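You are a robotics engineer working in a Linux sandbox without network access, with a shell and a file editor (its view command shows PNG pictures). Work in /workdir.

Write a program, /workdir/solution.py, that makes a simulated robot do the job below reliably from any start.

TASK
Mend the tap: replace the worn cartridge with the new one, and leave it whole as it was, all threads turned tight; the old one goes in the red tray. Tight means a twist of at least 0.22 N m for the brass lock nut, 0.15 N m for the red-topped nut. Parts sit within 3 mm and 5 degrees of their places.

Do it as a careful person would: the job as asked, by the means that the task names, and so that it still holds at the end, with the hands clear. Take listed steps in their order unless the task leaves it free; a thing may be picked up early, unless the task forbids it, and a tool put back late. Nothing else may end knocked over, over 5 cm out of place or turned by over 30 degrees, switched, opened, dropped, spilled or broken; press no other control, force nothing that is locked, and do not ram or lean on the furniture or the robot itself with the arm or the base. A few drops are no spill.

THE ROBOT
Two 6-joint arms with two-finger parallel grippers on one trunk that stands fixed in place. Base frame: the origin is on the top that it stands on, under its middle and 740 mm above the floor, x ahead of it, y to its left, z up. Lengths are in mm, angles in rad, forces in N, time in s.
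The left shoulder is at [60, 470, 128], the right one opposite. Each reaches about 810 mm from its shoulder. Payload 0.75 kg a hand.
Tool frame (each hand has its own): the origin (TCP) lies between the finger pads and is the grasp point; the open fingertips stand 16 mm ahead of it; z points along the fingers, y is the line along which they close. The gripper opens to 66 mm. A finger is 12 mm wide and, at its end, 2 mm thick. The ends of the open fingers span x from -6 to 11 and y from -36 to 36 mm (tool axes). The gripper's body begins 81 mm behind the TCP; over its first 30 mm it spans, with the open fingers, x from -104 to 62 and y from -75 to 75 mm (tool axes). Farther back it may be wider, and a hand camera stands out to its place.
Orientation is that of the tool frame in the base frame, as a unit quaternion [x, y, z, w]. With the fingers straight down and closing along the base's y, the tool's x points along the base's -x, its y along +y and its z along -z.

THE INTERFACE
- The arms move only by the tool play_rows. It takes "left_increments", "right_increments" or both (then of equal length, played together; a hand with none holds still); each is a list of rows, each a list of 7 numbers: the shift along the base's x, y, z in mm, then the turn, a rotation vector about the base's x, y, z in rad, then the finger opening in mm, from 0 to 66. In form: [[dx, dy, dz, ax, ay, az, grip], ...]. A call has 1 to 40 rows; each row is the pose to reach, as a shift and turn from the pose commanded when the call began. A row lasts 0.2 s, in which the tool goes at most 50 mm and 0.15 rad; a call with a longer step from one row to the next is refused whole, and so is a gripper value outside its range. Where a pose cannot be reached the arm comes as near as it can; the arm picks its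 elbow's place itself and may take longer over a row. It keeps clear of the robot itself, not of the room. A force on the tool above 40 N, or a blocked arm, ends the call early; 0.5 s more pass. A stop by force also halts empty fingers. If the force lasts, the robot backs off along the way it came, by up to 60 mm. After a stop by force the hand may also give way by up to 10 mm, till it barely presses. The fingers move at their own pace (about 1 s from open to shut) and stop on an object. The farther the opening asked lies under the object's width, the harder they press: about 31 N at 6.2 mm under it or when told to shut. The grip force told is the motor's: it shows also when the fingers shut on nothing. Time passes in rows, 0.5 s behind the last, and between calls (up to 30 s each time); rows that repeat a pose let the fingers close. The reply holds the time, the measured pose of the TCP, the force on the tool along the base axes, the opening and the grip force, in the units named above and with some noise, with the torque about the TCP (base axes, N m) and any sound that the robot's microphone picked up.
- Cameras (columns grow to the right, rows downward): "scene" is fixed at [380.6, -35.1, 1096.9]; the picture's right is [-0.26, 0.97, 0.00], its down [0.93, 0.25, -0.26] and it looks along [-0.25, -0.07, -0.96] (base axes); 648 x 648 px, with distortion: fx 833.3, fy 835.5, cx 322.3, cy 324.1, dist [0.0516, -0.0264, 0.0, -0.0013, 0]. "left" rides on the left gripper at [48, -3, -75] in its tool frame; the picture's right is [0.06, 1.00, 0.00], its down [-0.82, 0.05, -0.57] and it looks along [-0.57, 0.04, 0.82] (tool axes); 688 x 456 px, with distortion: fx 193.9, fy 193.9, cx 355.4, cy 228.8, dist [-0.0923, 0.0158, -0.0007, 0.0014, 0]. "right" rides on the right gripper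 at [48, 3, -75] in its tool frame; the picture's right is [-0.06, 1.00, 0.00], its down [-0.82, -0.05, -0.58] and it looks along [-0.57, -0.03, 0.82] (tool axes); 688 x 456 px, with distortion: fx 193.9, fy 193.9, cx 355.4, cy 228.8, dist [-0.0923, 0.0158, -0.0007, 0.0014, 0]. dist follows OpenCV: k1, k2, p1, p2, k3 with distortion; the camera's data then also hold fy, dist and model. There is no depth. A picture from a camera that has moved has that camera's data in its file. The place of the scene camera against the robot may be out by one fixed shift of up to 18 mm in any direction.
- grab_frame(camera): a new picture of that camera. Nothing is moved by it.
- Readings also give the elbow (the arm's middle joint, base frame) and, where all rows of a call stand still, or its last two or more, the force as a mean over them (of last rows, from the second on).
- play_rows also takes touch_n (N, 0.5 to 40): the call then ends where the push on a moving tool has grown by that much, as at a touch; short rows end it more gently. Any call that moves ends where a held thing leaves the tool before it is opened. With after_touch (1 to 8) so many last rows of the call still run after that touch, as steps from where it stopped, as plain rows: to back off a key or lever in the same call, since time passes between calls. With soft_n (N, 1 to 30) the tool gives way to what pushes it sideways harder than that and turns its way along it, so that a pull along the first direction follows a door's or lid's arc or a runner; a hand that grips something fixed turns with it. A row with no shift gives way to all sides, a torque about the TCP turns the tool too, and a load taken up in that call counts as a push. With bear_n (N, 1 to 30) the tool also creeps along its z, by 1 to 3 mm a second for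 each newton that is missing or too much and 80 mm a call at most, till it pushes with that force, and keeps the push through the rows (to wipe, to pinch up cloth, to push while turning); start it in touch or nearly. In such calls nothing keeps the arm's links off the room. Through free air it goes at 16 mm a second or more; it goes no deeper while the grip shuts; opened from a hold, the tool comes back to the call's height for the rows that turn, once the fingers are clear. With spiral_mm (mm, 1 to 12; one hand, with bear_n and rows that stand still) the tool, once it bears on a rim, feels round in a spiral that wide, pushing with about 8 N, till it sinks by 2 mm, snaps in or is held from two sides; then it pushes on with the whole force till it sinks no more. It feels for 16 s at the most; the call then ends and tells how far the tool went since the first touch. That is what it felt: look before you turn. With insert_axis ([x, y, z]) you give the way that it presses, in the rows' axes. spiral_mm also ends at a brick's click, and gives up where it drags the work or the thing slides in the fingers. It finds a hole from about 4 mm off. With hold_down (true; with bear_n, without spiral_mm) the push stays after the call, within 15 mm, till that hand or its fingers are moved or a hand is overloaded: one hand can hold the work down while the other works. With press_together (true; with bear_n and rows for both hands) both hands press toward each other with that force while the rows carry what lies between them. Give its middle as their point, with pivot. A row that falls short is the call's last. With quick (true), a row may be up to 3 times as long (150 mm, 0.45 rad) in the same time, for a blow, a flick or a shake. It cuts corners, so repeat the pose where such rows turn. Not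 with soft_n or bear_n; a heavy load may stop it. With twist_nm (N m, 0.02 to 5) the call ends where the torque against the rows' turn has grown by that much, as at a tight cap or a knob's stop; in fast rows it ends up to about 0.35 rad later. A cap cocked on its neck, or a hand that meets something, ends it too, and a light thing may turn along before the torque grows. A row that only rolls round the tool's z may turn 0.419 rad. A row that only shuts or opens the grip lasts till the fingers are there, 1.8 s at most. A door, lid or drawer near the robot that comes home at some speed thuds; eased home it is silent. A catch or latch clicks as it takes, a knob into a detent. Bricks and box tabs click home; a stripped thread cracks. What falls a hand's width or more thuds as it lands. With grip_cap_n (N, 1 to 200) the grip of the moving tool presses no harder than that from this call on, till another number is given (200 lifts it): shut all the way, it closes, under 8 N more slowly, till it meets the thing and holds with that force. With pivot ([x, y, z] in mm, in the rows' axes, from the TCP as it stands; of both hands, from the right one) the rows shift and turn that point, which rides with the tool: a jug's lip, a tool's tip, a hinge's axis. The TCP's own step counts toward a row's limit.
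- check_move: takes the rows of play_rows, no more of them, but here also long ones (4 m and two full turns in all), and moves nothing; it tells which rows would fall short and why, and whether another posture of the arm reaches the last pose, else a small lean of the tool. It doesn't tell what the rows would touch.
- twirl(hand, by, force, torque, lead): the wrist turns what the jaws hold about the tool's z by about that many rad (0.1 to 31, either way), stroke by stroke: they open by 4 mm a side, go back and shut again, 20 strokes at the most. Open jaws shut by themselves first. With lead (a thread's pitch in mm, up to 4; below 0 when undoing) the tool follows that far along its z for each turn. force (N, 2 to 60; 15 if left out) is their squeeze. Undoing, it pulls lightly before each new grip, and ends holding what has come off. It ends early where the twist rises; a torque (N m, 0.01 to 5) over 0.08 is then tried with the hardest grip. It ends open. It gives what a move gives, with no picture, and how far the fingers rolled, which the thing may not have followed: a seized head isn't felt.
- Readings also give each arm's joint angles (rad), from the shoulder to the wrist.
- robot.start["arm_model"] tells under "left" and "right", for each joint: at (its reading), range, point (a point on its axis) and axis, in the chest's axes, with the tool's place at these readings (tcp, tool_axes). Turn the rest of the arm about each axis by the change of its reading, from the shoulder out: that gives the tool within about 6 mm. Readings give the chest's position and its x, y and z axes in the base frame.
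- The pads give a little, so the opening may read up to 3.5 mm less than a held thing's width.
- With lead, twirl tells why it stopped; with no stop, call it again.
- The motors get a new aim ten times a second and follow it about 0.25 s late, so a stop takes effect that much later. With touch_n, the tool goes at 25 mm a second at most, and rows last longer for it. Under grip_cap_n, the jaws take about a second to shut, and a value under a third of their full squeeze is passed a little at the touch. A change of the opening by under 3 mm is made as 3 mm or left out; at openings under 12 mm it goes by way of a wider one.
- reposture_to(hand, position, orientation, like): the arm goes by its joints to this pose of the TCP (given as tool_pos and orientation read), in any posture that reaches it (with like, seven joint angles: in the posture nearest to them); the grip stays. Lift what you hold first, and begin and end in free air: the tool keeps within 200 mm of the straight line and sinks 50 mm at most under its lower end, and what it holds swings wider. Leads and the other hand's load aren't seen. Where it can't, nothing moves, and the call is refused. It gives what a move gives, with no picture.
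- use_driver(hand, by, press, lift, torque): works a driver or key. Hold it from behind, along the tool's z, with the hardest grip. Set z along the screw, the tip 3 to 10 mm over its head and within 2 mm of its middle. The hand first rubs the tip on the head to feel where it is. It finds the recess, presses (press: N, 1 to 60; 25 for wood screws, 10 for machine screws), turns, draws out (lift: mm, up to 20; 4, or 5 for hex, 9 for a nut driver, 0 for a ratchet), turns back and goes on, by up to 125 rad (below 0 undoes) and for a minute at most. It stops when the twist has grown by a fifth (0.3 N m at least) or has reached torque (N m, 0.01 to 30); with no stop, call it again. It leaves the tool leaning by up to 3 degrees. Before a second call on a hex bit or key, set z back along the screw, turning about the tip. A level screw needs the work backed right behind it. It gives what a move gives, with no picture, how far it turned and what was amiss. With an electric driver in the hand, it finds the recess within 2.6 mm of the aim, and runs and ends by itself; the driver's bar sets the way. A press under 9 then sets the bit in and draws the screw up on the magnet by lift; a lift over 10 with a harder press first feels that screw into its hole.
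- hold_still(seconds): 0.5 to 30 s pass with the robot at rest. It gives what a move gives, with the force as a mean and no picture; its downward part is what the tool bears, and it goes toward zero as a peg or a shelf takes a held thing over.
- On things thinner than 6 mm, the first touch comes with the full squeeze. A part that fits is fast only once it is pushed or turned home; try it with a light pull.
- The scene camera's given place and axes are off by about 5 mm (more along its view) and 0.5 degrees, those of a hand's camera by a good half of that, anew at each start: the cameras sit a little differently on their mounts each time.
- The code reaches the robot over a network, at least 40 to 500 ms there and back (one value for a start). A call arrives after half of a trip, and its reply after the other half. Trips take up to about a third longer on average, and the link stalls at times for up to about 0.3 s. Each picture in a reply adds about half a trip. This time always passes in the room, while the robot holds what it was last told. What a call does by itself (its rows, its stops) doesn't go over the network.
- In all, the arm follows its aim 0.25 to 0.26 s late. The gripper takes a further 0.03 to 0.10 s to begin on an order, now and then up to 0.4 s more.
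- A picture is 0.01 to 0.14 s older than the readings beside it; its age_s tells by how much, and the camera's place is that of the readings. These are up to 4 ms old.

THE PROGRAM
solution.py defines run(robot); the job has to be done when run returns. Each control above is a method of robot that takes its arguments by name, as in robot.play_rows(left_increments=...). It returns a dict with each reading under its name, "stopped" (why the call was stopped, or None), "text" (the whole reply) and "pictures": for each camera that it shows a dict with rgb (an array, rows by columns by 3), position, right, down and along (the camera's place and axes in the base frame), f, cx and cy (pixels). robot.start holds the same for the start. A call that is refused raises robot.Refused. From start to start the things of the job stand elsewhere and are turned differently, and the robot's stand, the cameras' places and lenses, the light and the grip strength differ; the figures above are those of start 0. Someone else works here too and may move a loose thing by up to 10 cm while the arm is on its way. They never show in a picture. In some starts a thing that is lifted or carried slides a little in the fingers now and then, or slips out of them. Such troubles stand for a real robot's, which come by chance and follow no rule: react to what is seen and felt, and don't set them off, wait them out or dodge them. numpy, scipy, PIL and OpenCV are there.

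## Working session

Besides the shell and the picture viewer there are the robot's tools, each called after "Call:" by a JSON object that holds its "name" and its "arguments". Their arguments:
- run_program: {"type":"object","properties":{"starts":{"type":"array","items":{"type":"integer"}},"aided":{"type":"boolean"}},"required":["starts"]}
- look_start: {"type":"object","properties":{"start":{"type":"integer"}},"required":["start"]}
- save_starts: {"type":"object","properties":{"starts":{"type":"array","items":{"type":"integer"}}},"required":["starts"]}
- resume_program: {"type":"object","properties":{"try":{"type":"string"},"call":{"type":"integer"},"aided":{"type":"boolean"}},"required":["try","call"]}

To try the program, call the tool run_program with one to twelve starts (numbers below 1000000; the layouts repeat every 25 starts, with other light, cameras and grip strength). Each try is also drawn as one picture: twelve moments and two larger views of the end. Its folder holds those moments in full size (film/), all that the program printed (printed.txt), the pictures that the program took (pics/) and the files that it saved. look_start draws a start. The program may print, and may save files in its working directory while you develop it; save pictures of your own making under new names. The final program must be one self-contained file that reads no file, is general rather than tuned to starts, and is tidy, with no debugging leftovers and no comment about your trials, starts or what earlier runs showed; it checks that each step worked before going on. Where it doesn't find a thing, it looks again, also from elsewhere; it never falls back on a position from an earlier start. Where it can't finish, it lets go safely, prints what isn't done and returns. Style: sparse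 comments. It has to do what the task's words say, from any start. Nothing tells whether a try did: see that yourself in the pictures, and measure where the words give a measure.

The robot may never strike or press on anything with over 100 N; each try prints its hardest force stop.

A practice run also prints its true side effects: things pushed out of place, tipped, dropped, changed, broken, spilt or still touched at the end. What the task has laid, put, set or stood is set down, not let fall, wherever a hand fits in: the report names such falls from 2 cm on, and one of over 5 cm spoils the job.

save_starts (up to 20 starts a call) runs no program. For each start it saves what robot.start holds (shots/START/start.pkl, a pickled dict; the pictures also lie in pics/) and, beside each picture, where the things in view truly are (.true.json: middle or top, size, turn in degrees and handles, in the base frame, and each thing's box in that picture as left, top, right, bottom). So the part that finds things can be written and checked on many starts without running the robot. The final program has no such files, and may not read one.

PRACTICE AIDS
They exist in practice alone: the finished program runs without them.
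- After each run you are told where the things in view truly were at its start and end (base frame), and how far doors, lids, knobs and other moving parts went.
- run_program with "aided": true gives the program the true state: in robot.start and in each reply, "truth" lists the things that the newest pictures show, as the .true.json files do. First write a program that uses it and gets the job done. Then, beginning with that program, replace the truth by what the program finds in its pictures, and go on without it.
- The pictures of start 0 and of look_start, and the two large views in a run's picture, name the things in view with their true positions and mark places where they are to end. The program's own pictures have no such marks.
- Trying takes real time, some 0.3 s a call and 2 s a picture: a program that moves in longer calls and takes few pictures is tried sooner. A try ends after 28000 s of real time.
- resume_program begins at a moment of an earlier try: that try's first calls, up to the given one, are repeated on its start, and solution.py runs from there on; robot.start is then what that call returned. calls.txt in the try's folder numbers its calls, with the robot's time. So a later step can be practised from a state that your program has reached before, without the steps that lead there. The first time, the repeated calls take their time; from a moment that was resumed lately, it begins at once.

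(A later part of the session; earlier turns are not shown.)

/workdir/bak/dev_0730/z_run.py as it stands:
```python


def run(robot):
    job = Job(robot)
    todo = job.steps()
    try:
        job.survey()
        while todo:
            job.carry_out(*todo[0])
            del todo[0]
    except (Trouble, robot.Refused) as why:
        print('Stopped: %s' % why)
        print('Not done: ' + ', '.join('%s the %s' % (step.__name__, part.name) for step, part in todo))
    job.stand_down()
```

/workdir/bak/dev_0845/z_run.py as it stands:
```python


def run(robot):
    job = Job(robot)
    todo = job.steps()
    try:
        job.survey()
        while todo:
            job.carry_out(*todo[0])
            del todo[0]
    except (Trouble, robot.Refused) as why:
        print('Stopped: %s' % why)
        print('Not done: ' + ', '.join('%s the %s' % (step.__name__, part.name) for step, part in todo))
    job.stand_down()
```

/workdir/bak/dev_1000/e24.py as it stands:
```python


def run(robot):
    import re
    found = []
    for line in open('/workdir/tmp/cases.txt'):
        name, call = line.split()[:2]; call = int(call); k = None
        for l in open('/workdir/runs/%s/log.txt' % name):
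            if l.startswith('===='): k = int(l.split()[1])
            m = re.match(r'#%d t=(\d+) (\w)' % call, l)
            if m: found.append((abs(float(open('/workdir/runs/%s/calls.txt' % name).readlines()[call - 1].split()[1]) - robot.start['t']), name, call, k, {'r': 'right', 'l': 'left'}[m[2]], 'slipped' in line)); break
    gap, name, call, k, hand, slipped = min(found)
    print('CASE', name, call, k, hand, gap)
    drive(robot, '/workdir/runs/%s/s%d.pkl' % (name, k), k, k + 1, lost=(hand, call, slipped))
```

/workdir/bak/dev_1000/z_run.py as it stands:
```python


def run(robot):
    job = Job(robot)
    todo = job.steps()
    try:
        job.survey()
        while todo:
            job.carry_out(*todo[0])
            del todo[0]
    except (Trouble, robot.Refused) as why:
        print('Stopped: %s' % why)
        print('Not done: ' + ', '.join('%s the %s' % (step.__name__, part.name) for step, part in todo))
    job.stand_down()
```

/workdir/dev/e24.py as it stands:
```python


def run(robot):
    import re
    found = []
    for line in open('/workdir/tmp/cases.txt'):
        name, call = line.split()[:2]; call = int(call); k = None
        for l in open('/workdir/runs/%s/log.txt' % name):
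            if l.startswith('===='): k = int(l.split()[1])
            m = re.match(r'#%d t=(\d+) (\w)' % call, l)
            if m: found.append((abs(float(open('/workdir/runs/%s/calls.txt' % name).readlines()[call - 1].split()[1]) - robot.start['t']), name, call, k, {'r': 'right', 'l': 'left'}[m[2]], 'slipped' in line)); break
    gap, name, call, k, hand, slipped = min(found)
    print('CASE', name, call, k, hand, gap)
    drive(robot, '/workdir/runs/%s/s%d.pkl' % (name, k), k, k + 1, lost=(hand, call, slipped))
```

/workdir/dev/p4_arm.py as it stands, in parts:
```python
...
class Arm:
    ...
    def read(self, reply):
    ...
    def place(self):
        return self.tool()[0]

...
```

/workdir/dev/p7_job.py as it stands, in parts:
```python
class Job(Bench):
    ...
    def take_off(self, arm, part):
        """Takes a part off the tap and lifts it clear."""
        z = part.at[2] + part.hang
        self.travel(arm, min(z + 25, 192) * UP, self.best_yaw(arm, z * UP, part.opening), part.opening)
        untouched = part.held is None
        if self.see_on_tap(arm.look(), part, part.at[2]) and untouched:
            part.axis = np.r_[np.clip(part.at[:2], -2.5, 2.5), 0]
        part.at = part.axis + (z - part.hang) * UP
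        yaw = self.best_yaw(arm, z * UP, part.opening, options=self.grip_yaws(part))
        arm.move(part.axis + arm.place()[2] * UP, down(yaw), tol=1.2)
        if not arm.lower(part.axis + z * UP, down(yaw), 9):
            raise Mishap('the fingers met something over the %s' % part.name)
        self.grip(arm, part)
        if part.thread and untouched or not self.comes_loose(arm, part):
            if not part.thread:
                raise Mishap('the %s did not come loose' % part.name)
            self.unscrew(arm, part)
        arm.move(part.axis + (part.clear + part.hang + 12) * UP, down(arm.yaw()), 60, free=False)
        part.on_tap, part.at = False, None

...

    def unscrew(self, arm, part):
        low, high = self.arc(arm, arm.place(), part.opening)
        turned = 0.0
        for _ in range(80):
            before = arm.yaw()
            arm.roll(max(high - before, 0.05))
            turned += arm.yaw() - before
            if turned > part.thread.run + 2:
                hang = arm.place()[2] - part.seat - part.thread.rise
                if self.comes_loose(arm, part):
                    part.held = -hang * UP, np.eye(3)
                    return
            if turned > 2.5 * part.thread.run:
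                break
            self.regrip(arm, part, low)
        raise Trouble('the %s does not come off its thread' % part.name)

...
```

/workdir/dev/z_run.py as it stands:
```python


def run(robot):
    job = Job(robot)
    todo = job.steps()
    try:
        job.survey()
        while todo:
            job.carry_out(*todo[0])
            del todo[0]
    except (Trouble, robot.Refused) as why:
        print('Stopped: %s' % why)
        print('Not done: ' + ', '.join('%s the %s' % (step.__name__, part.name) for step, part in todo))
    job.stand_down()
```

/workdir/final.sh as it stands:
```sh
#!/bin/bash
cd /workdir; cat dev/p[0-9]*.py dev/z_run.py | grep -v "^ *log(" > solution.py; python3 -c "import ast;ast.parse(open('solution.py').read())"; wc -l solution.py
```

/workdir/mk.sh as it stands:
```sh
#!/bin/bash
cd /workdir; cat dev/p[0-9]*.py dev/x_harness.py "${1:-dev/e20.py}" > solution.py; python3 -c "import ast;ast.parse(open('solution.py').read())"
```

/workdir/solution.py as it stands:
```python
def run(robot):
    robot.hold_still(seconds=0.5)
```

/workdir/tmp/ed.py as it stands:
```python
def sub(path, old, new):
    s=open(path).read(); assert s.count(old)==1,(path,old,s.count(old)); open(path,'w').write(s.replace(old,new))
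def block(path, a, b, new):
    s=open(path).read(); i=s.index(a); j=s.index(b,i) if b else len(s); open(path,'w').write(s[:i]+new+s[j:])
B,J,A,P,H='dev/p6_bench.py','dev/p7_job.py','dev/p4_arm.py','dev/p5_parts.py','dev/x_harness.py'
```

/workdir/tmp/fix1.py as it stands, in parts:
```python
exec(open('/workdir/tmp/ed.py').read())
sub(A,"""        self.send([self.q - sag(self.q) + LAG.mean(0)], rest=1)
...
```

```bash
cd /workdir; cat dev/x_harness.py dev/e20.py tmp/lg.sh; W=150 tmp/lg.sh 056_start258 560 660
```

```text
import pickle, os, time, copy, traceback
np.set_printoptions(precision=2, suppress=True, linewidth=200)
VIEWS, STATE = [], dict(label='', log=None)

class Counted:
    def __init__(self, robot, n=0):
        self._r, self.n, self.start, self.Refused = robot, n, robot.start, robot.Refused
    def inject(self, k):
        job, plan = STATE.get('job'), STATE.get('plan', {})
        arm = job and job.busy
        if not arm or not arm.holds or STATE['k'] not in plan or not any(w in callers(9) for w in ('move', 'lower')): return False
        rows = k[arm.hand + '_increments']
        n = plan[STATE['k']]
        if n >= len(rows):
            plan[STATE['k']] -= len(rows); return False
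        del plan[STATE['k']]
        rows += [list(rows[-1]) for _ in range(4)]
        for row in rows[n:n + 2]: row[6] = min(66.0, arm.opening + 7)
        del rows[min(n + 4, 40):]
        log('  INJECT', arm.holds.name, callers(5), 'from', arm.place().round(), 'row', n)
        return True
    def __getattr__(self, name):
        f = getattr(self._r, name)
        def call(*a, **k):
            self.n += 1
            STATE.setdefault('t0', time.time())
            if self.n > 1700 or time.time() - STATE['t0'] > 2600: raise SystemError('budget')
            cut = name == 'play_rows' and self.inject(k)
            r = f(*a, **k)
            if cut: r['stopped'] = 'injected slip'
            if name == 'grab_frame': STATE['truth'] = r.get('truth')
            return r
        return call

def log(*a):
    if STATE['log'] is None: STATE['log'] = open('log.txt', 'w')
    print(*a, file=STATE['log'], flush=True)

def light(view):
    return {k: v for k, v in view.__dict__.items() if k not in ('rgb', 'tint', 'colours', 'grain')}

def callers(most=3):
    import sys
    f, out = sys._getframe(2), []
    while f and len(out) < most:
        if f.f_code.co_name not in ('play', 'wrapped', '<genexpr>', '<lambda>', '<listcomp>'): out.append(f.f_code.co_name)
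        f = f.f_back
    return '<'.join(out)

def instrument():
    send, look, fit = Arm.send, Arm.look, fit_shape
    def wrapped(arm, *a, **k):
        try: return send(arm, *a, **k)
        finally:
            p, R = arm.tool(); r, h = arm.reply, arm.hand
            extra = [l for l in r['text'].split('\n') if not l.startswith(('left_', 'right_', 'chest', 't:', 'stopped')) and 'joints allow' not in l]
            log('#%d t=%.0f %s %-28s p=%s tilt=%s yaw=%.2f open=%.1f gf=%.0f F=%s Mz=%.2f dev=%s %s %s' % (arm.robot.n, r['t'], h[0], callers(), np.round(p, 1), np.round(np.degrees(R[:2, 2]), 1), arm.yaw(), arm.opening,
                r[h + '_grip_force'], np.round(arm.force, 1), arm.torque[2], np.round((arm.aim + sag(arm.q) - arm.q) * 1e3).astype(int), r['stopped'] or '', extra or ''))
            extra = [l[:90] for l in extra if 'stops so far' not in l and l not in ('heard: pop', 'heard: snap', 'heard: thud')]
            if r['stopped'] not in (None, 'injected slip') or extra: print('  #%d %s %s %s' % (arm.robot.n, callers(), r['stopped'] or '', extra or ''))
    Arm.send = wrapped
    def looked(arm):
        v = look(arm); v.call, v.hand, v.label = arm.robot.n, arm.hand, STATE['label'] + ' ' + callers()
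        VIEWS.append(dict(light(v), cal=arm.cal.copy(), truth=STATE.get('truth')))
        pickle.dump(VIEWS, open('views.pkl', 'wb'))
        log('#%d LOOK %s' % (arm.robot.n, v.label), [(t['name'][:9], t['centre'], t['yaw'], t['tilt']) for t in STATE.get('truth') or [] if 'centre' in t] or '')
        return v
    Arm.look = looked
    def fitted(view, shape, p, R, *a):
        out = fit(view, shape, p, R, *a)
        log('     fit', callers(), 'from', np.round(p, 1), 'to', np.round(out[0], 1), np.round(np.degrees(rotv(out[1])), 1), '%.2f' % out[2])
        return out
    globals()['fit_shape'] = fitted

def save(name, job):
    st = copy.copy(job); st.robot = None; st.arms = []
    for a in job.arms:
        b = copy.copy(a); b.robot = None; b.reply = None; b.sightings = []; st.arms.append(b)
        if job.main is a: st.main = b
        if job.busy is a: st.busy = b
    def plain(o):
        return dict({k: v for k, v in o.__dict__.items() if k not in ('shape', 'marks', 'thread', 'holds', 'robot', 'reply', 'sightings', 'view', 'rest', 'upright', 'toppled')}, **({'rest_k': ([o.upright] + o.toppled).index(o.rest)} if hasattr(o, 'rest') else {}))
    pickle.dump(dict(n=job.robot.n, arms=[plain(a) for a in job.arms], parts=[plain(p) for p in job.parts], tray=job.tray, tray_turn=job.tray_turn, bare=job.bare,
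        main=job.arms.index(job.main), busy=job.arms.index(job.busy) if job.busy else None), open(name + '.pkl', 'wb'))

def load(robot, path):
    d = pickle.load(open(path, 'rb'))
    robot.start.setdefault('arm_model', pickle.load(open('/workdir/shots/0/start.pkl', 'rb'))['arm_model'])
    job = Job(Counted(robot, d['n']))
    for a, s in zip(job.arms, d['arms']): a.__dict__.update(s)
    for p, s in zip(job.parts, d['parts']): p.__dict__.update({k: s[k] for k in ('at', 'turn', 'axis', 'home_turn', 'on_tap', 'held')})
    for p, s in zip(job.parts, d['parts']): p.rest = ([p.upright] + p.toppled)[s.get('rest_k', 0)]
    job.tray, job.bare, job.main, job.busy = d['tray'], d['bare'], job.arms[d['main']], None if d['busy'] is None else job.arms[d['busy']]
    job.tray_turn = d.get('tray_turn')
    if job.tray_turn is None:
        seen = [t for v in pickle.load(open(os.path.dirname(path) + '/views.pkl', 'rb'))[:12] for t in v['truth'] or [] if t['name'] == 'red tray']
        job.tray_turn = np.radians(seen[0]['yaw']) if seen else 0.0
    return job

def drive(robot, resume=None, first=0, last=10, plan=None, skip=False, lost=None):
    instrument(); t0 = time.time()
    job = load(robot, resume) if resume else Job(Counted(robot))
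    STATE.update(job=job, plan=plan or {}, k=-1)
    try:
        if lost:
            for a in job.arms: a.read(robot.start); a.aim = a.felt_aim(); a.grip = a.opening
            job.busy = [a for a in job.arms if a.hand == lost[0]][0]; job.robot.n = lost[1]; STATE['label'] = 'lost'
            job.busy.look()
            STATE['lost'] = Slipped('lost') if lost[2:] and lost[2] else Mishap('lost')
        if not resume:
            STATE['label'] = 'survey'; job.survey()
            for a in job.arms: log(a.hand, a.cal[:3], np.degrees(a.cal[3:10]).round(1), a.cal[10:13].round(1), 'n', len(a.sightings), 'rms %.2f' % np.sqrt(np.mean(np.clip(a.misfit(a.cal)[16:], -3, 3) ** 2)))
            log('main', job.main.hand, 'tray', job.main.to_base(job.tray).round(), 'new', None if job.new.at is None else job.main.to_base(job.new.at).round())
        for k, (step, part) in enumerate(job.steps()):
            if not first <= k < last: continue
            save('s%d' % k, job)
            STATE['label'] = '%s %s' % (step.__name__, part.name); log('====', k, STATE['label']); n = job.robot.n
            STATE['k'] = k
            def first_lost(part, step=step):
                if STATE.get('lost'): raise STATE.pop('lost')
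                return step(part)
            try: job.carry_out(first_lost, part)
            except Trouble as e:
                if not skip: raise
                print('SKIPPED', STATE['label'], repr(e)); part.at, part.on_tap = None, False
                if job.busy: job.busy.holds = None
                continue
            if not plan: print('%d %-22s from call %3d  t=%.0f real=%.0f at=%s axis=%s' % (k, STATE['label'], n, job.busy.reply['t'], time.time() - t0, None if part.at is None else part.at.round(1), part.axis[:2].round(1)))
        save('s%d' % last, job); print('end at call', job.robot.n)
        if last == 10: job.stand_down()
    except Exception as e:
        print('FAILED at call', job.robot.n, repr(e)); print(traceback.format_exc()[-900:] if not isinstance(e, Trouble) else '')


def run(robot):
    drive(robot)
#!/bin/bash
# lg.sh run from to [fit]
f=/workdir/runs/$1/log.txt
awk -v a=$2 -v b=$3 '/^#/{n=substr($1,2)+0} n>=a && n<=b' $f | { if [ -z "$4" ]; then grep -v "^     fit"; else cat; fi; } | sed -e 's/ t=[0-9]* / /' -e 's/  */ /g' | cut -c1-${W:-200}
#560 r lower<put_on<fit p=[ 1.1 -0.9 160.9] tilt=[-0.2 -0.3] yaw=-0.77 open=33.1 gf=34 F=[0. 0. 2.3] Mz=0.01 dev=[-3 7 1 -1 -1 9] 
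#561 r lower<put_on<fit p=[ 0.9 -0.6 153.4] tilt=[ 0. -0.7] yaw=-0.77 open=33.1 gf=33 F=[ 1.5 -1.7 2. ] Mz=0.09 dev=[ 5 4 10 1 -12 5] 
#562 r lower<put_on<fit p=[ 0.8 -0.6 150.5] tilt=[-0. -0.5] yaw=-0.77 open=33.1 gf=33 F=[-0.4 2.6 9.4] Mz=-0.04 dev=[ -6 3 13 2 -16 -7] 
#563 r lower<put_on<fit p=[ 0.7 -0.7 150.5] tilt=[0.1 0.3] yaw=-0.77 open=33.1 gf=33 F=[-0.5 -0.5 16.2] Mz=-0.08 dev=[ -6 20 11 2 -12 -7] 
#564 r slack<release<fit p=[ 0.8 -0.8 150.6] tilt=[0.1 0.3] yaw=-0.77 open=33.1 gf=33 F=[ 0. 0. -0.2] Mz=0.03 dev=[ 0 -2 -1 0 0 2] 
#565 r fingers<release<fit p=[ 0.8 -0.8 150.6] tilt=[0.1 0.3] yaw=-0.77 open=49.2 gf=0 F=[-0.1 0.2 -0.3] Mz=0.00 dev=[ 0 -2 -1 0 0 2] 
#566 r move<fit<first_lost p=[ 0.8 -0.9 191.4] tilt=[0. 0.4] yaw=-0.77 open=49.2 gf=0 F=[-0.1 1.6 -4.7] Mz=0.03 dev=[ 0 -12 -10 0 3 2] 
#567 LOOK fit cross handle fit<first_lost<carry_out [('new cartr', [115.0, -101.0, 120.0], -101.0, 0), ('cross han', [115.0, -100.0, 138.0], 1.0, 0), 
 on tap cross handle [ -0. 0.1 125. ] yaw -0.00 share 0.69 like 1.01
==== 9 fit red-topped nut
#568 r move<travel<close_in p=[ 0.6 -1.2 208.3] tilt=[ 0.1 -0.1] yaw=-0.77 open=49.2 gf=0 F=[-0.4 -0.5 -4.2] Mz=0.02 dev=[ -2 -10 -6 0 -2 2] 
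#569 r move<travel<close_in p=[-130.8 -38.4 205. ] tilt=[ 0.1 -0.1] yaw=-0.79 open=39.1 gf=0 F=[-1. 8.2 2. ] Mz=0.11 dev=[ 3 -10 3 1 1 6] 
#570 r move<travel<close_in p=[-130.2 -37.3 121.8] tilt=[-0.2 -0.1] yaw=-0.80 open=39.1 gf=0 F=[-0.7 0.3 3. ] Mz=0.09 dev=[-4 6 6 -1 -2 5] 
#571 LOOK fit red-topped nut close_in<pick<fetch [('new cartr', [115.0, -101.0, 120.0], -101.0, 0), ('cross han', [115.0, -100.0, 138.0], 1.0, 0), ('g
 see red-topped nut 0.82 [-129.9 -37.4 -0. ] tilt 0.00 turn -0.80
#572 r move<close_in<pick p=[-130.8 -38.4 40.3] tilt=[0.1 0.1] yaw=-0.79 open=39.1 gf=0 F=[0.9 0.8 3.1] Mz=0.07 dev=[3 8 4 1 0 1] 
#573 r settle<move<close_in p=[-130.3 -35.1 40.8] tilt=[0. 0.2] yaw=-0.79 open=39.1 gf=0 F=[ 0.2 -4.9 0.8] Mz=-0.13 dev=[-5 4 -3 1 0 -7] 
#574 r settle<move<close_in p=[-128.5 -37.8 39.8] tilt=[ 0.1 -0.2] yaw=-0.79 open=39.1 gf=0 F=[-2.8 7.7 -3. ] Mz=-0.06 dev=[ -4 -12 5 1 -2 -4] 
#575 r settle<move<close_in p=[-130.4 -37.1 40.4] tilt=[-0.3 0. ] yaw=-0.80 open=39.1 gf=0 F=[ 0.4 1.1 -4.6] Mz=0.09 dev=[ 5 -11 -7 -2 -1 7] 
#576 r lower<close_in<pick p=[-130.6 -37.3 20.9] tilt=[-0.1 -0.2] yaw=-0.79 open=39.1 gf=0 F=[0.9 1.2 3.4] Mz=0.06 dev=[ 5 5 6 -4 -2 7] 
#577 r fingers<grip<pick p=[-130.7 -37.5 20.1] tilt=[ 0. -0.] yaw=-0.79 open=23.8 gf=33 F=[0.8 2.1 4.2] Mz=0.01 dev=[3 6 2 0 5 3] 
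#578 r move<travel<put_on p=[-131.1 -37.3 207.3] tilt=[-0. 0.1] yaw=-0.79 open=23.8 gf=33 F=[-0.6 1.3 -4.2] Mz=-0.11 dev=[ 0 -11 -10 1 4 -5] 
#579 r move<travel<put_on p=[ -1.6 -0.5 208.1] tilt=[0.1 0.1] yaw=0.01 open=23.8 gf=33 F=[-1.9 -8. -3.6] Mz=-0.13 dev=[ -5 8 -10 0 1 -7] 
#580 LOOK fit red-topped nut put_on<fit<first_lost [('new cartr', [115.0, -101.0, 120.0], -101.0, 0), ('cross han', [115.0, -100.0, 138.0], 1.0, 0), (
#581 r lower<put_on<fit p=[ -0.6 0.8 202.8] tilt=[ 0.2 -0. ] yaw=0.01 open=23.8 gf=33 F=[-1.1 -0.2 2.7] Mz=-0.15 dev=[-9 8 4 4 0 -9] 
#582 r lower<put_on<fit p=[ -0.5 1.3 197.9] tilt=[0.2 0.1] yaw=0.01 open=23.8 gf=33 F=[-1.2 0.1 2.7] Mz=-0.11 dev=[-9 7 5 4 2 -9] 
#583 r lower<put_on<fit p=[ -0.3 0.9 193.5] tilt=[ 0.2 -0. ] yaw=0.01 open=23.8 gf=33 F=[0. 0.8 3.9] Mz=-0.09 dev=[-8 6 7 4 0 -8] 
#584 r lower<put_on<fit p=[ -0.4 0.2 191.9] tilt=[ 0.2 -0.3] yaw=0.01 open=23.8 gf=32 F=[0.1 4.4 2.1] Mz=-0.08 dev=[ -8 -13 16 4 -13 -8] 
 INJECT red-topped nut call<send<lower<put_on<fit from [ -0. 0. 192.] row 1
#585 r lower<put_on<fit p=[ -0.2 -0.1 186.8] tilt=[ 0.2 -0. ] yaw=0.00 open=22.2 gf=33 F=[-0.4 1.3 3.6] Mz=-0.02 dev=[-3 6 7 0 2 -1] injected slip 
#586 r move<put_on<fit p=[ -0.1 -0.3 190.6] tilt=[0.2 0.5] yaw=0.00 open=0.0 gf=26 F=[-1. -1.4 -1.1] Mz=-0.09 dev=[-4 0 -2 1 1 -4] stopped in row 1 (r
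#587 r slack<release<recover p=[ -0.2 -0.6 190.7] tilt=[0.2 0.4] yaw=0.00 open=0.0 gf=26 F=[1. 0.1 0. ] Mz=0.05 dev=[ 0 -3 0 0 -2 0] 
#588 r fingers<release<recover p=[ -0.1 1.1 190.6] tilt=[0.3 1. ] yaw=0.00 open=39.0 gf=0 F=[1.2 4. 1.6] Mz=0.11 dev=[-1 -2 -2 1 8 -1] 
#589 r move<rise<recover p=[ -0.4 1.1 194.4] tilt=[0.2 0.9] yaw=0.00 open=39.0 gf=0 F=[ 0.5 0.9 -4.1] Mz=0.03 dev=[ 0 -12 -8 0 1 0] 
#590 r move<travel<look_from p=[ -0.2 0.5 195.1] tilt=[0.1 0.4] yaw=0.00 open=66.0 gf=0 F=[-2.1 -7.4 -3.2] Mz=-0.15 dev=[ -6 8 -10 1 5 -8] 
#591 LOOK fit red-topped nut look_from<recover<carry_out [('new cartr', [115.0, -101.0, 120.0], -101.0, 0), ('cross han', [115.0, -100.0, 138.0], 1.0,
 on tap red-topped nut [ -0.2 -0.1 156.2] yaw -0.00 share 0.87 like 1.01
#592 r move<travel<take_off p=[ 0.2 1.1 210.1] tilt=[ 0. -0.3] yaw=0.00 open=66.0 gf=0 F=[-1.3 -7. -3. ] Mz=-0.06 dev=[-4 4 -5 2 -2 -5] 
#593 r move<travel<take_off p=[ 0.1 -0.6 209.4] tilt=[ 0. -0.3] yaw=0.00 open=39.0 gf=0 F=[0.4 9. 2.2] Mz=-0.08 dev=[ -5 -12 6 1 -3 -6] 
#594 r move<travel<take_off p=[ 0.2 -1.3 191.8] tilt=[ 0. -0.] yaw=0.00 open=39.0 gf=0 F=[-0.6 2.6 3. ] Mz=-0.09 dev=[-5 7 4 2 -1 -5] 
#595 LOOK fit red-topped nut take_off<fetch<fit [('new cartr', [115.0, -101.0, 120.0], -101.0, 0), ('cross han', [115.0, -100.0, 138.0], 1.0, 0), ('go
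 on tap red-topped nut [ -0.1 -0. 155.6] yaw -0.00 share 0.86 like 0.93
#596 r move<take_off<fetch p=[ -0.9 0.1 192.6] tilt=[ 0. -0.1] yaw=0.00 open=39.0 gf=0 F=[-0.2 -7.9 -3.2] Mz=0.14 dev=[ 5 6 -6 2 -1 5] 
#597 r lower<take_off<fetch p=[ -0.1 -0.1 184.8] tilt=[-0.1 0.1] yaw=0.00 open=39.0 gf=0 F=[-0.3 0.5 3.8] Mz=-0.09 dev=[-4 8 4 0 2 -6] 
#598 r lower<take_off<fetch p=[ -1.4 1.4 177.7] tilt=[ 0. -0.] yaw=0.01 open=39.0 gf=0 F=[0.9 0.1 3.9] Mz=-0.09 dev=[ 3 3 11 0 -2 -2] 
#599 r fingers<grip<take_off p=[ -1.3 -0.1 177.2] tilt=[ 0.1 -0.4] yaw=0.01 open=23.2 gf=33 F=[ 0.5 -1.1 4.2] Mz=-0.01 dev=[ 2 4 8 2 -6 -3] 
#600 r comes_loose<take_off<fetch p=[ -1.3 -0.1 177.4] tilt=[ 0.1 -0.7] yaw=0.02 open=23.2 gf=33 F=[ -1.3 -5.5 -22.4] Mz=-0.11 dev=[ 2 -19 -26 2 20 -1
#601 r roll<unscrew<take_off p=[ 0.3 -1.1 183.8] tilt=[ 0.2 -0.8] yaw=1.81 open=23.2 gf=33 F=[-0.6 -3.9 -5.6] Mz=-0.10 dev=[ 5 -14 -11 3 -1 -3] 
#602 r slack<release<regrip p=[ 0.4 -1.1 183.9] tilt=[ 0.4 -0.8] yaw=1.81 open=23.2 gf=32 F=[-0.7 -0.6 1.5] Mz=-0.10 dev=[-1 -2 -1 3 0 1] 
#603 r fingers<release<regrip p=[ 0.7 -0.3 184. ] tilt=[ 0.4 -0.5] yaw=1.81 open=37.2 gf=0 F=[-0.1 -1.3 -0.1] Mz=0.03 dev=[ 0 -1 -2 2 6 3] 
#604 r roll<regrip<unscrew p=[ -0.1 0.3 184. ] tilt=[ 0.3 -0.4] yaw=-1.39 open=37.2 gf=0 F=[ 0.7 1.7 -0.2] Mz=0.13 dev=[ 0 -3 0 0 4 8] 
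#605 r settle<regrip<unscrew p=[ -0. 0.5 173.3] tilt=[-0.1 0.2] yaw=-1.40 open=37.2 gf=0 F=[0.3 4.3 2.4] Mz=0.11 dev=[-2 -2 5 0 1 6] 
#606 r fingers<grip<regrip p=[ -0.1 0.3 172.9] tilt=[-0.1 0.2] yaw=-1.40 open=23.2 gf=33 F=[0.2 5. 3.8] Mz=0.10 dev=[-2 -1 3 0 3 5] 
#607 r roll<unscrew<take_off p=[-21. -2.1 172.8] tilt=[-1.7 -0.5] yaw=0.56 open=0.0 gf=24 F=[0.7 1.1 0.3] Mz=0.08 dev=[ 3 -1 1 -1 0 4] stopped in row 
#608 r slack<release<recover p=[-21. -2.6 172.8] tilt=[-1.7 -0.6] yaw=0.55 open=0.0 gf=25 F=[-0.2 -1. -0.7] Mz=0.01 dev=[ 0 -2 -2 1 -2 -7] 
#609 r fingers<release<recover p=[-20.6 -3.1 173. ] tilt=[-1.8 -0.8] yaw=0.55 open=39.0 gf=0 F=[-1.1 -2.9 -1.9] Mz=-0.12 dev=[ 2 -2 -1 -1 -5 -7] 
#610 r move<rise<recover p=[-20.3 -3.5 196.2] tilt=[-1.7 -0.9] yaw=0.55 open=39.0 gf=0 F=[ 0.1 1.2 -4.4] Mz=0.13 dev=[ 1 -12 -7 0 -1 7] 
#611 r move<travel<look_from p=[ 2.8 1.3 197.2] tilt=[0.1 0.4] yaw=-0.01 open=66.0 gf=0 F=[-0.6 -2.5 -0.2] Mz=0.13 dev=[ 0 5 -3 0 0 4] 
#612 LOOK fit red-topped nut look_from<recover<carry_out [('new cartr', [115.0, -101.0, 120.0], -101.0, 0), ('cross han', [115.0, -100.0, 138.0], 1.0,
 on tap red-topped nut [ 0. -0.1 155.4] yaw -0.00 share 0.87 like 1.01
#613 r move<travel<take_off p=[ 3.1 1.8 211.3] tilt=[0.1 0.1] yaw=-0.01 open=66.0 gf=0 F=[-0.9 -7.8 -3.7] Mz=0.12 dev=[ 1 5 -9 1 4 4] 
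#614 r move<travel<take_off p=[ 1. -0.4 211.6] tilt=[-0.1 -0.3] yaw=0.00 open=39.0 gf=0 F=[1.5 9.1 1.5] Mz=-0.10 dev=[ 5 -13 6 0 0 -7] 
#615 r move<travel<take_off p=[ -0. -0.7 190.3] tilt=[-0.2 -0.3] yaw=0.01 open=39.0 gf=0 F=[0.2 1. 3. ] Mz=-0.10 dev=[ 4 5 5 -2 -1 -3] 
#616 LOOK fit red-topped nut take_off<fetch<fit [('new cartr', [115.0, -101.0, 120.0], -101.0, 0), ('cross han', [115.0, -100.0, 138.0], 1.0, 0), ('go
 on tap red-topped nut [ -0.1 0.1 156.3] yaw 0.00 share 0.94 like 0.93
#617 r move<take_off<fetch p=[ -1.6 -0.3 189.9] tilt=[-0.1 -0.3] yaw=0.01 open=39.0 gf=0 F=[2. 7.1 1.8] Mz=0.10 dev=[ 4 -10 6 -1 -3 7] 
#618 r lower<take_off<fetch p=[ -0.6 -1. 183.2] tilt=[ 0. -0.2] yaw=0.01 open=39.0 gf=0 F=[ 0.3 -1.3 1.7] Mz=0.03 dev=[-6 8 5 0 -3 5] 
#619 r lower<take_off<fetch p=[ -0.4 -0.4 176.8] tilt=[-0.1 -0. ] yaw=0.00 open=39.0 gf=0 F=[-0.7 1. 2.8] Mz=-0.11 dev=[-4 9 4 0 -1 -7] 
#620 r fingers<grip<take_off p=[ -0.1 -0.1 176.7] tilt=[0.1 0.1] yaw=0.00 open=23.6 gf=33 F=[-0.3 0.6 3.4] Mz=-0.02 dev=[-5 9 3 2 2 -8] 
#621 r comes_loose<take_off<fetch p=[ -0.1 -0.1 177.2] tilt=[-0.1 -0.1] yaw=0.00 open=23.6 gf=33 F=[ -0.9 -2.9 -22.1] Mz=-0.05 dev=[ -4 -18 -27 -1 21 
#622 r roll<unscrew<take_off p=[ 0.3 -0.2 186.8] tilt=[0.1 0.3] yaw=1.81 open=23.2 gf=34 F=[ 0. 1.4 -3.1] Mz=-0.14 dev=[-3 -9 -6 1 -2 -6] 
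#623 r slack<release<regrip p=[ 0.5 0.1 187. ] tilt=[0.2 0.4] yaw=1.81 open=23.2 gf=33 F=[ 0.9 3.3 -0.3] Mz=0.05 dev=[-1 -1 -2 2 3 -1] 
#624 r fingers<release<regrip p=[ 0.6 0.1 187. ] tilt=[0.2 0.4] yaw=1.81 open=37.2 gf=0 F=[0.8 4.1 0.5] Mz=0.09 dev=[ 0 -1 -2 2 3 -1] 
#625 r roll<regrip<unscrew p=[ -0.2 -0.3 187.2] tilt=[0. 0.2] yaw=-1.39 open=37.2 gf=0 F=[-0.3 1.5 -0.5] Mz=0.13 dev=[-2 -3 0 0 -2 8] 
#626 r settle<regrip<unscrew p=[ -1.1 0.1 175.1] tilt=[0. 0.] yaw=-1.39 open=37.2 gf=0 F=[1. 0.2 3.4] Mz=0.12 dev=[ 5 8 8 1 -3 6] 
#627 r fingers<grip<regrip p=[ -0. 0.2 174.3] tilt=[0.4 0. ] yaw=-1.39 open=23.2 gf=33 F=[1.4 0.2 4.4] Mz=0.16 dev=[4 7 6 6 1 4] 
#628 r roll<unscrew<take_off p=[-20.1 -1.8 173.4] tilt=[-1.6 -0.9] yaw=0.48 open=0.0 gf=25 F=[-0.6 -1.7 0.4] Mz=0.10 dev=[-2 4 0 1 1 5] stopped in row
#629 r slack<release<recover p=[-20.1 -1.9 173.4] tilt=[-1.6 -0.9] yaw=0.48 open=0.0 gf=24 F=[ 0.4 0.8 -1.5] Mz=0.06 dev=[ 0 -2 -1 0 0 0] 
#630 r fingers<release<recover p=[-20.2 -1.9 173.6] tilt=[-1.5 -0.9] yaw=0.49 open=39.0 gf=0 F=[ 0.4 0.6 -2. ] Mz=0.02 dev=[-1 -2 -1 2 0 0] 
#631 r move<rise<recover p=[-20.1 -1.9 196.1] tilt=[-1.4 -0.5] yaw=0.49 open=39.0 gf=0 F=[ 0.5 1.4 -4.4] Mz=0.07 dev=[ 0 -10 -9 0 3 6] 
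#632 r move<travel<look_from p=[ 0.6 2.3 197.5] tilt=[-0.1 0.3] yaw=0.01 open=66.0 gf=0 F=[-1.3 -8.1 -3.3] Mz=0.12 dev=[-2 5 -4 -1 0 7] 
#633 LOOK fit red-topped nut look_from<recover<carry_out [('new cartr', [115.0, -101.0, 120.0], -101.0, 0), ('cross han', [115.0, -100.0, 138.0], 1.0,
 on tap red-topped nut [ -0.1 -0.2 155.6] yaw -0.00 share 0.90 like 1.01
#634 r move<travel<take_off p=[ 1.5 2.2 212.4] tilt=[ 0.2 -0. ] yaw=0.00 open=66.0 gf=0 F=[-0.3 -6.9 -3.2] Mz=0.06 dev=[ 5 4 -8 0 1 2] 
#635 r move<travel<take_off p=[ 0.3 -0.2 212.7] tilt=[ 0.2 -0. ] yaw=0.01 open=39.0 gf=0 F=[1.7 9.2 2.4] Mz=-0.12 dev=[ 3 -11 6 2 -2 -6] 
#636 r move<travel<take_off p=[ 0.1 -0.8 192.4] tilt=[0.1 0.1] yaw=0.01 open=39.0 gf=0 F=[-0.5 0.7 3.1] Mz=-0.11 dev=[-4 8 5 1 -1 -5] 
#637 LOOK fit red-topped nut take_off<fetch<fit [('new cartr', [115.0, -101.0, 120.0], -101.0, 0), ('cross han', [115.0, -100.0, 138.0], 1.0, 0), ('go
 on tap red-topped nut [ -0.3 -0. 156.1] yaw 0.00 share 0.83 like 1.01
#638 r move<take_off<fetch p=[ -0.8 0.4 193.2] tilt=[ 0. -0.] yaw=0.01 open=39.0 gf=0 F=[-0.5 -7.4 -3.2] Mz=0.13 dev=[ 4 5 -7 2 0 7] 
#639 r lower<take_off<fetch p=[ -0.2 -0.1 184.7] tilt=[-0.1 0.1] yaw=-0.00 open=39.0 gf=0 F=[ 0. -0.7 2.6] Mz=0.14 dev=[-4 9 3 0 2 2] 
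#640 r lower<take_off<fetch p=[ -2.2 1.1 176.9] tilt=[ 0. -0.] yaw=0.01 open=39.0 gf=0 F=[0. 1. 4.] Mz=-0.17 dev=[ 0 5 8 0 -1 -10] 
#641 r fingers<grip<take_off p=[ -2.5 -0. 176.1] tilt=[-0.1 -0.3] yaw=0.01 open=23.2 gf=33 F=[0.1 0.7 4.8] Mz=-0.13 dev=[ 1 6 4 -2 -2 -5] 
#642 r comes_loose<take_off<fetch p=[ -2.7 -0. 177.1] tilt=[-0.1 -0.4] yaw=0.01 open=23.2 gf=32 F=[ -1. -4.3 -23.1] Mz=-0.11 dev=[ 0 -16 -27 -1 22 -4]
#643 r roll<unscrew<take_off p=[ 0.3 -2.9 182.3] tilt=[ 0.5 -1. ] yaw=1.80 open=23.2 gf=33 F=[ 0.8 -0.1 -3.7] Mz=-0.12 dev=[ 3 -12 -15 10 -4 -8] 
#644 r slack<release<regrip p=[ 0.6 -2.8 182.5] tilt=[ 0.5 -1. ] yaw=1.80 open=23.2 gf=33 F=[1.5 5.3 2.8] Mz=0.01 dev=[ 1 -3 0 0 -1 1] 
#645 r fingers<release<regrip p=[ 0.6 -1.9 182.5] tilt=[ 0.6 -0.8] yaw=1.80 open=37.2 gf=0 F=[1.3 5.8 1.8] Mz=0.05 dev=[ 0 -3 0 1 4 0] 
#646 r roll<regrip<unscrew p=[ 0.2 -1.4 182.5] tilt=[ 0.5 -0.7] yaw=-1.40 open=37.2 gf=0 F=[1.3 4.2 0.7] Mz=0.09 dev=[ 2 -4 2 -1 2 3] 
#647 r settle<regrip<unscrew p=[ 0.4 -0.3 173.6] tilt=[-0.1 -0.2] yaw=-1.40 open=37.2 gf=0 F=[-0.5 0.8 3.2] Mz=-0.08 dev=[-3 6 6 0 -2 -5] 
#648 r fingers<grip<regrip p=[ 0.3 -0.6 172.7] tilt=[-0.2 -0.1] yaw=-1.40 open=23.2 gf=33 F=[-0.4 2.4 5.4] Mz=-0.10 dev=[-2 7 2 -2 3 -4] 
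#649 r roll<unscrew<take_off p=[-20.6 -2.6 173. ] tilt=[-1.9 -1. ] yaw=0.64 open=0.0 gf=24 F=[-0.6 -3. -0.1] Mz=0.07 dev=[-1 4 -1 1 1 3] stopped in ro
#650 r slack<release<recover p=[-20.6 -2.7 173.1] tilt=[-1.9 -1. ] yaw=0.63 open=0.0 gf=24 F=[ 0.6 1.5 -0.6] Mz=0.02 dev=[ 0 -2 -1 0 0 -2] 
#651 r fingers<release<recover p=[-21.8 -2.1 172.9] tilt=[-1.8 -1. ] yaw=0.64 open=39.0 gf=0 F=[-0. 2. -0.4] Mz=0.06 dev=[-4 -3 0 2 1 0] 
#652 r move<rise<recover p=[-21.8 -2.1 197.2] tilt=[-1.8 -1. ] yaw=0.64 open=39.0 gf=0 F=[-0.4 1. -4.5] Mz=0.13 dev=[ -4 -11 -5 1 -2 6] 
#653 r move<travel<look_from p=[ 0.3 0.4 197.9] tilt=[0.3 0.3] yaw=0.00 open=66.0 gf=0 F=[-1.9 -8. -3. ] Mz=0.15 dev=[-6 8 -9 1 2 3] 
#654 r move<travel<look_from p=[ 0.9 -0.4 193. ] tilt=[0.1 0.2] yaw=0.00 open=66.0 gf=0 F=[-0.6 1.7 2.6] Mz=-0.11 dev=[-4 6 1 1 4 -7] 
#655 LOOK fit red-topped nut look_from<recover<carry_out [('new cartr', [115.0, -101.0, 120.0], -101.0, 0), ('cross han', [115.0, -100.0, 138.0], 1.0,
 on tap red-topped nut [ 0.1 0.1 155.5] yaw 0.00 share 0.92 like 1.01
#656 r move<travel<take_off p=[ 1. 0.8 209.7] tilt=[-0.1 0.2] yaw=0.00 open=66.0 gf=0 F=[-0.8 -0.4 -4. ] Mz=-0.05 dev=[ -4 -11 -5 0 0 -4] 
#657 r move<travel<take_off p=[ -0.9 -0.4 207.8] tilt=[-0.1 0.2] yaw=0.01 open=39.0 gf=0 F=[1.4 9.5 2.4] Mz=-0.11 dev=[ 2 -10 4 -2 1 -6] 
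#658 r move<travel<take_off p=[ -0.4 -0.3 190.6] tilt=[0.2 0.1] yaw=0.01 open=39.0 gf=0 F=[-0.4 0.4 3. ] Mz=-0.01 dev=[-5 7 3 0 2 -1] 
#659 LOOK fit red-topped nut take_off<fetch<fit [('new cartr', [115.0, -101.0, 120.0], -101.0, 0), ('cross han', [115.0, -100.0, 138.0], 1.0, 0), ('go
 on tap red-topped nut [ -0.3 0.1 156.2] yaw 0.00 share 0.87 like 0.93
#660 r move<take_off<fetch p=[ -0.5 0.7 191. ] tilt=[ 0.1 -0. ] yaw=0.00 open=39.0 gf=0 F=[-1.3 -8.1 -3.3] Mz=0.11 dev=[-3 5 -6 1 0 5] 
```

```bash
cd /workdir; cp -r dev bak/dev_1055; python3 - <<'E'
exec(open('/workdir/tmp/ed.py').read())
sub(J, """            self.unscrew(arm, part)
""", """            self.unscrew(arm, part, part.thread.run + 2 if untouched else 0)
""")
sub(J, """    def unscrew(self, arm, part):
        low""", """    def unscrew(self, arm, part, least):
        \"\"\"Undoes a nut stroke by stroke; once it has turned by least, a pull after each stroke tells if it is free.\"\"\"
        low""")
sub(J, """            if turned > part.thread.run + 2:
                hang = arm.place()[2] - part.seat - part.thread.rise
""", """            if turned > least:
                hang = arm.place()[2] - part.seat - part.thread.rise if least else part.hang
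""")
E
grep -n "def unscrew" -A18 dev/p7_job.py; echo "056_start258 586 slipped" > tmp/cases.txt; ./mk.sh dev/e24.py; ls runs | tail -5; head -3 runs/056_start258/calls.txt
```

```text
156:    def unscrew(self, arm, part, least):
157-        """Undoes a nut stroke by stroke; once it has turned by least, a pull after each stroke tells if it is free."""
158-        low, high = self.arc(arm, arm.place(), part.opening)
159-        turned = 0.0
160-        for _ in range(80):
161-            before = arm.yaw()
162-            arm.roll(max(high - before, 0.05))
163-            turned += arm.yaw() - before
164-            if turned > least:
165-                hang = arm.place()[2] - part.seat - part.thread.rise if least else part.hang
166-                if self.comes_loose(arm, part):
167-                    part.held = -hang * UP, np.eye(3)
168-                    return
169-            if turned > 2.5 * part.thread.run:
170-                break
171-            self.regrip(arm, part, low)
172-        raise Trouble('the %s does not come off its thread' % part.name)
173-
174-    def screw_on(self, arm, part):
056_start259
056_start260
056_start261
057_start250
058_start250
1 2.5 s play_rows
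2 4.0 s play_rows
3 4.3 s grab_frame
```

Call:
{"name": "resume_program", "arguments": {"try": "056_start258", "call": 586, "aided": true}}

```text
start 258: the program ran to its end; ended at 1142 s after 94 calls; force stops 0; side effects: none; picture: runs/059_start258/film.png
truly, at the start (base frame, mm): new cartridge middle [189.0, -209.0, 44.0], turned -102.0 degrees; cross handle middle [115.0, -100.0, 138.0], turned 90.0 degrees; gold dome cover middle [115.0, -100.0, 99.0], turned 90.0 degrees; red-topped nut top [-135.0, -100.0, 0.0], turned 90.0 degrees; worn cartridge middle [115.0, -100.0, 120.0], turned 90.0 degrees; scrap tray top [119.0, 135.0, 4.0], turned 75.0 degrees
truly, at the end (base frame, mm): cross handle middle [115.0, -100.0, 138.0], turned 0.0 degrees; gold dome cover middle [115.0, -100.0, 99.0], turned 90.0 degrees; red-topped nut top [-135.0, -100.0, 0.0], turned 90.0 degrees; worn cartridge middle [113.0, 134.0, 48.0], turned -146.0 degrees; scrap tray top [119.0, 135.0, 4.0], turned 75.0 degrees; red tray middle [119.0, 135.0, 15.0], turned 75.0 degrees
CASE 056_start258 586 9 right 0.0
lost
9 fit red-topped nut     from call 587  t=1130 real=130 at=[ -0.2   0.  152.8] axis=[-0.6  0.1]
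end at call 675
```

```bash
cd /workdir; ./final.sh; grep -n "log(" solution.py
```

```text
1579 solution.py
132:        table = (abs(np.log(r / g) + 0.16) < 0.09) & (abs(np.log(b / g) - 0.15) < 0.08) & (g > 55)
133:        white = (abs(np.log(r / b)) < 0.17) & (g > 140)
```

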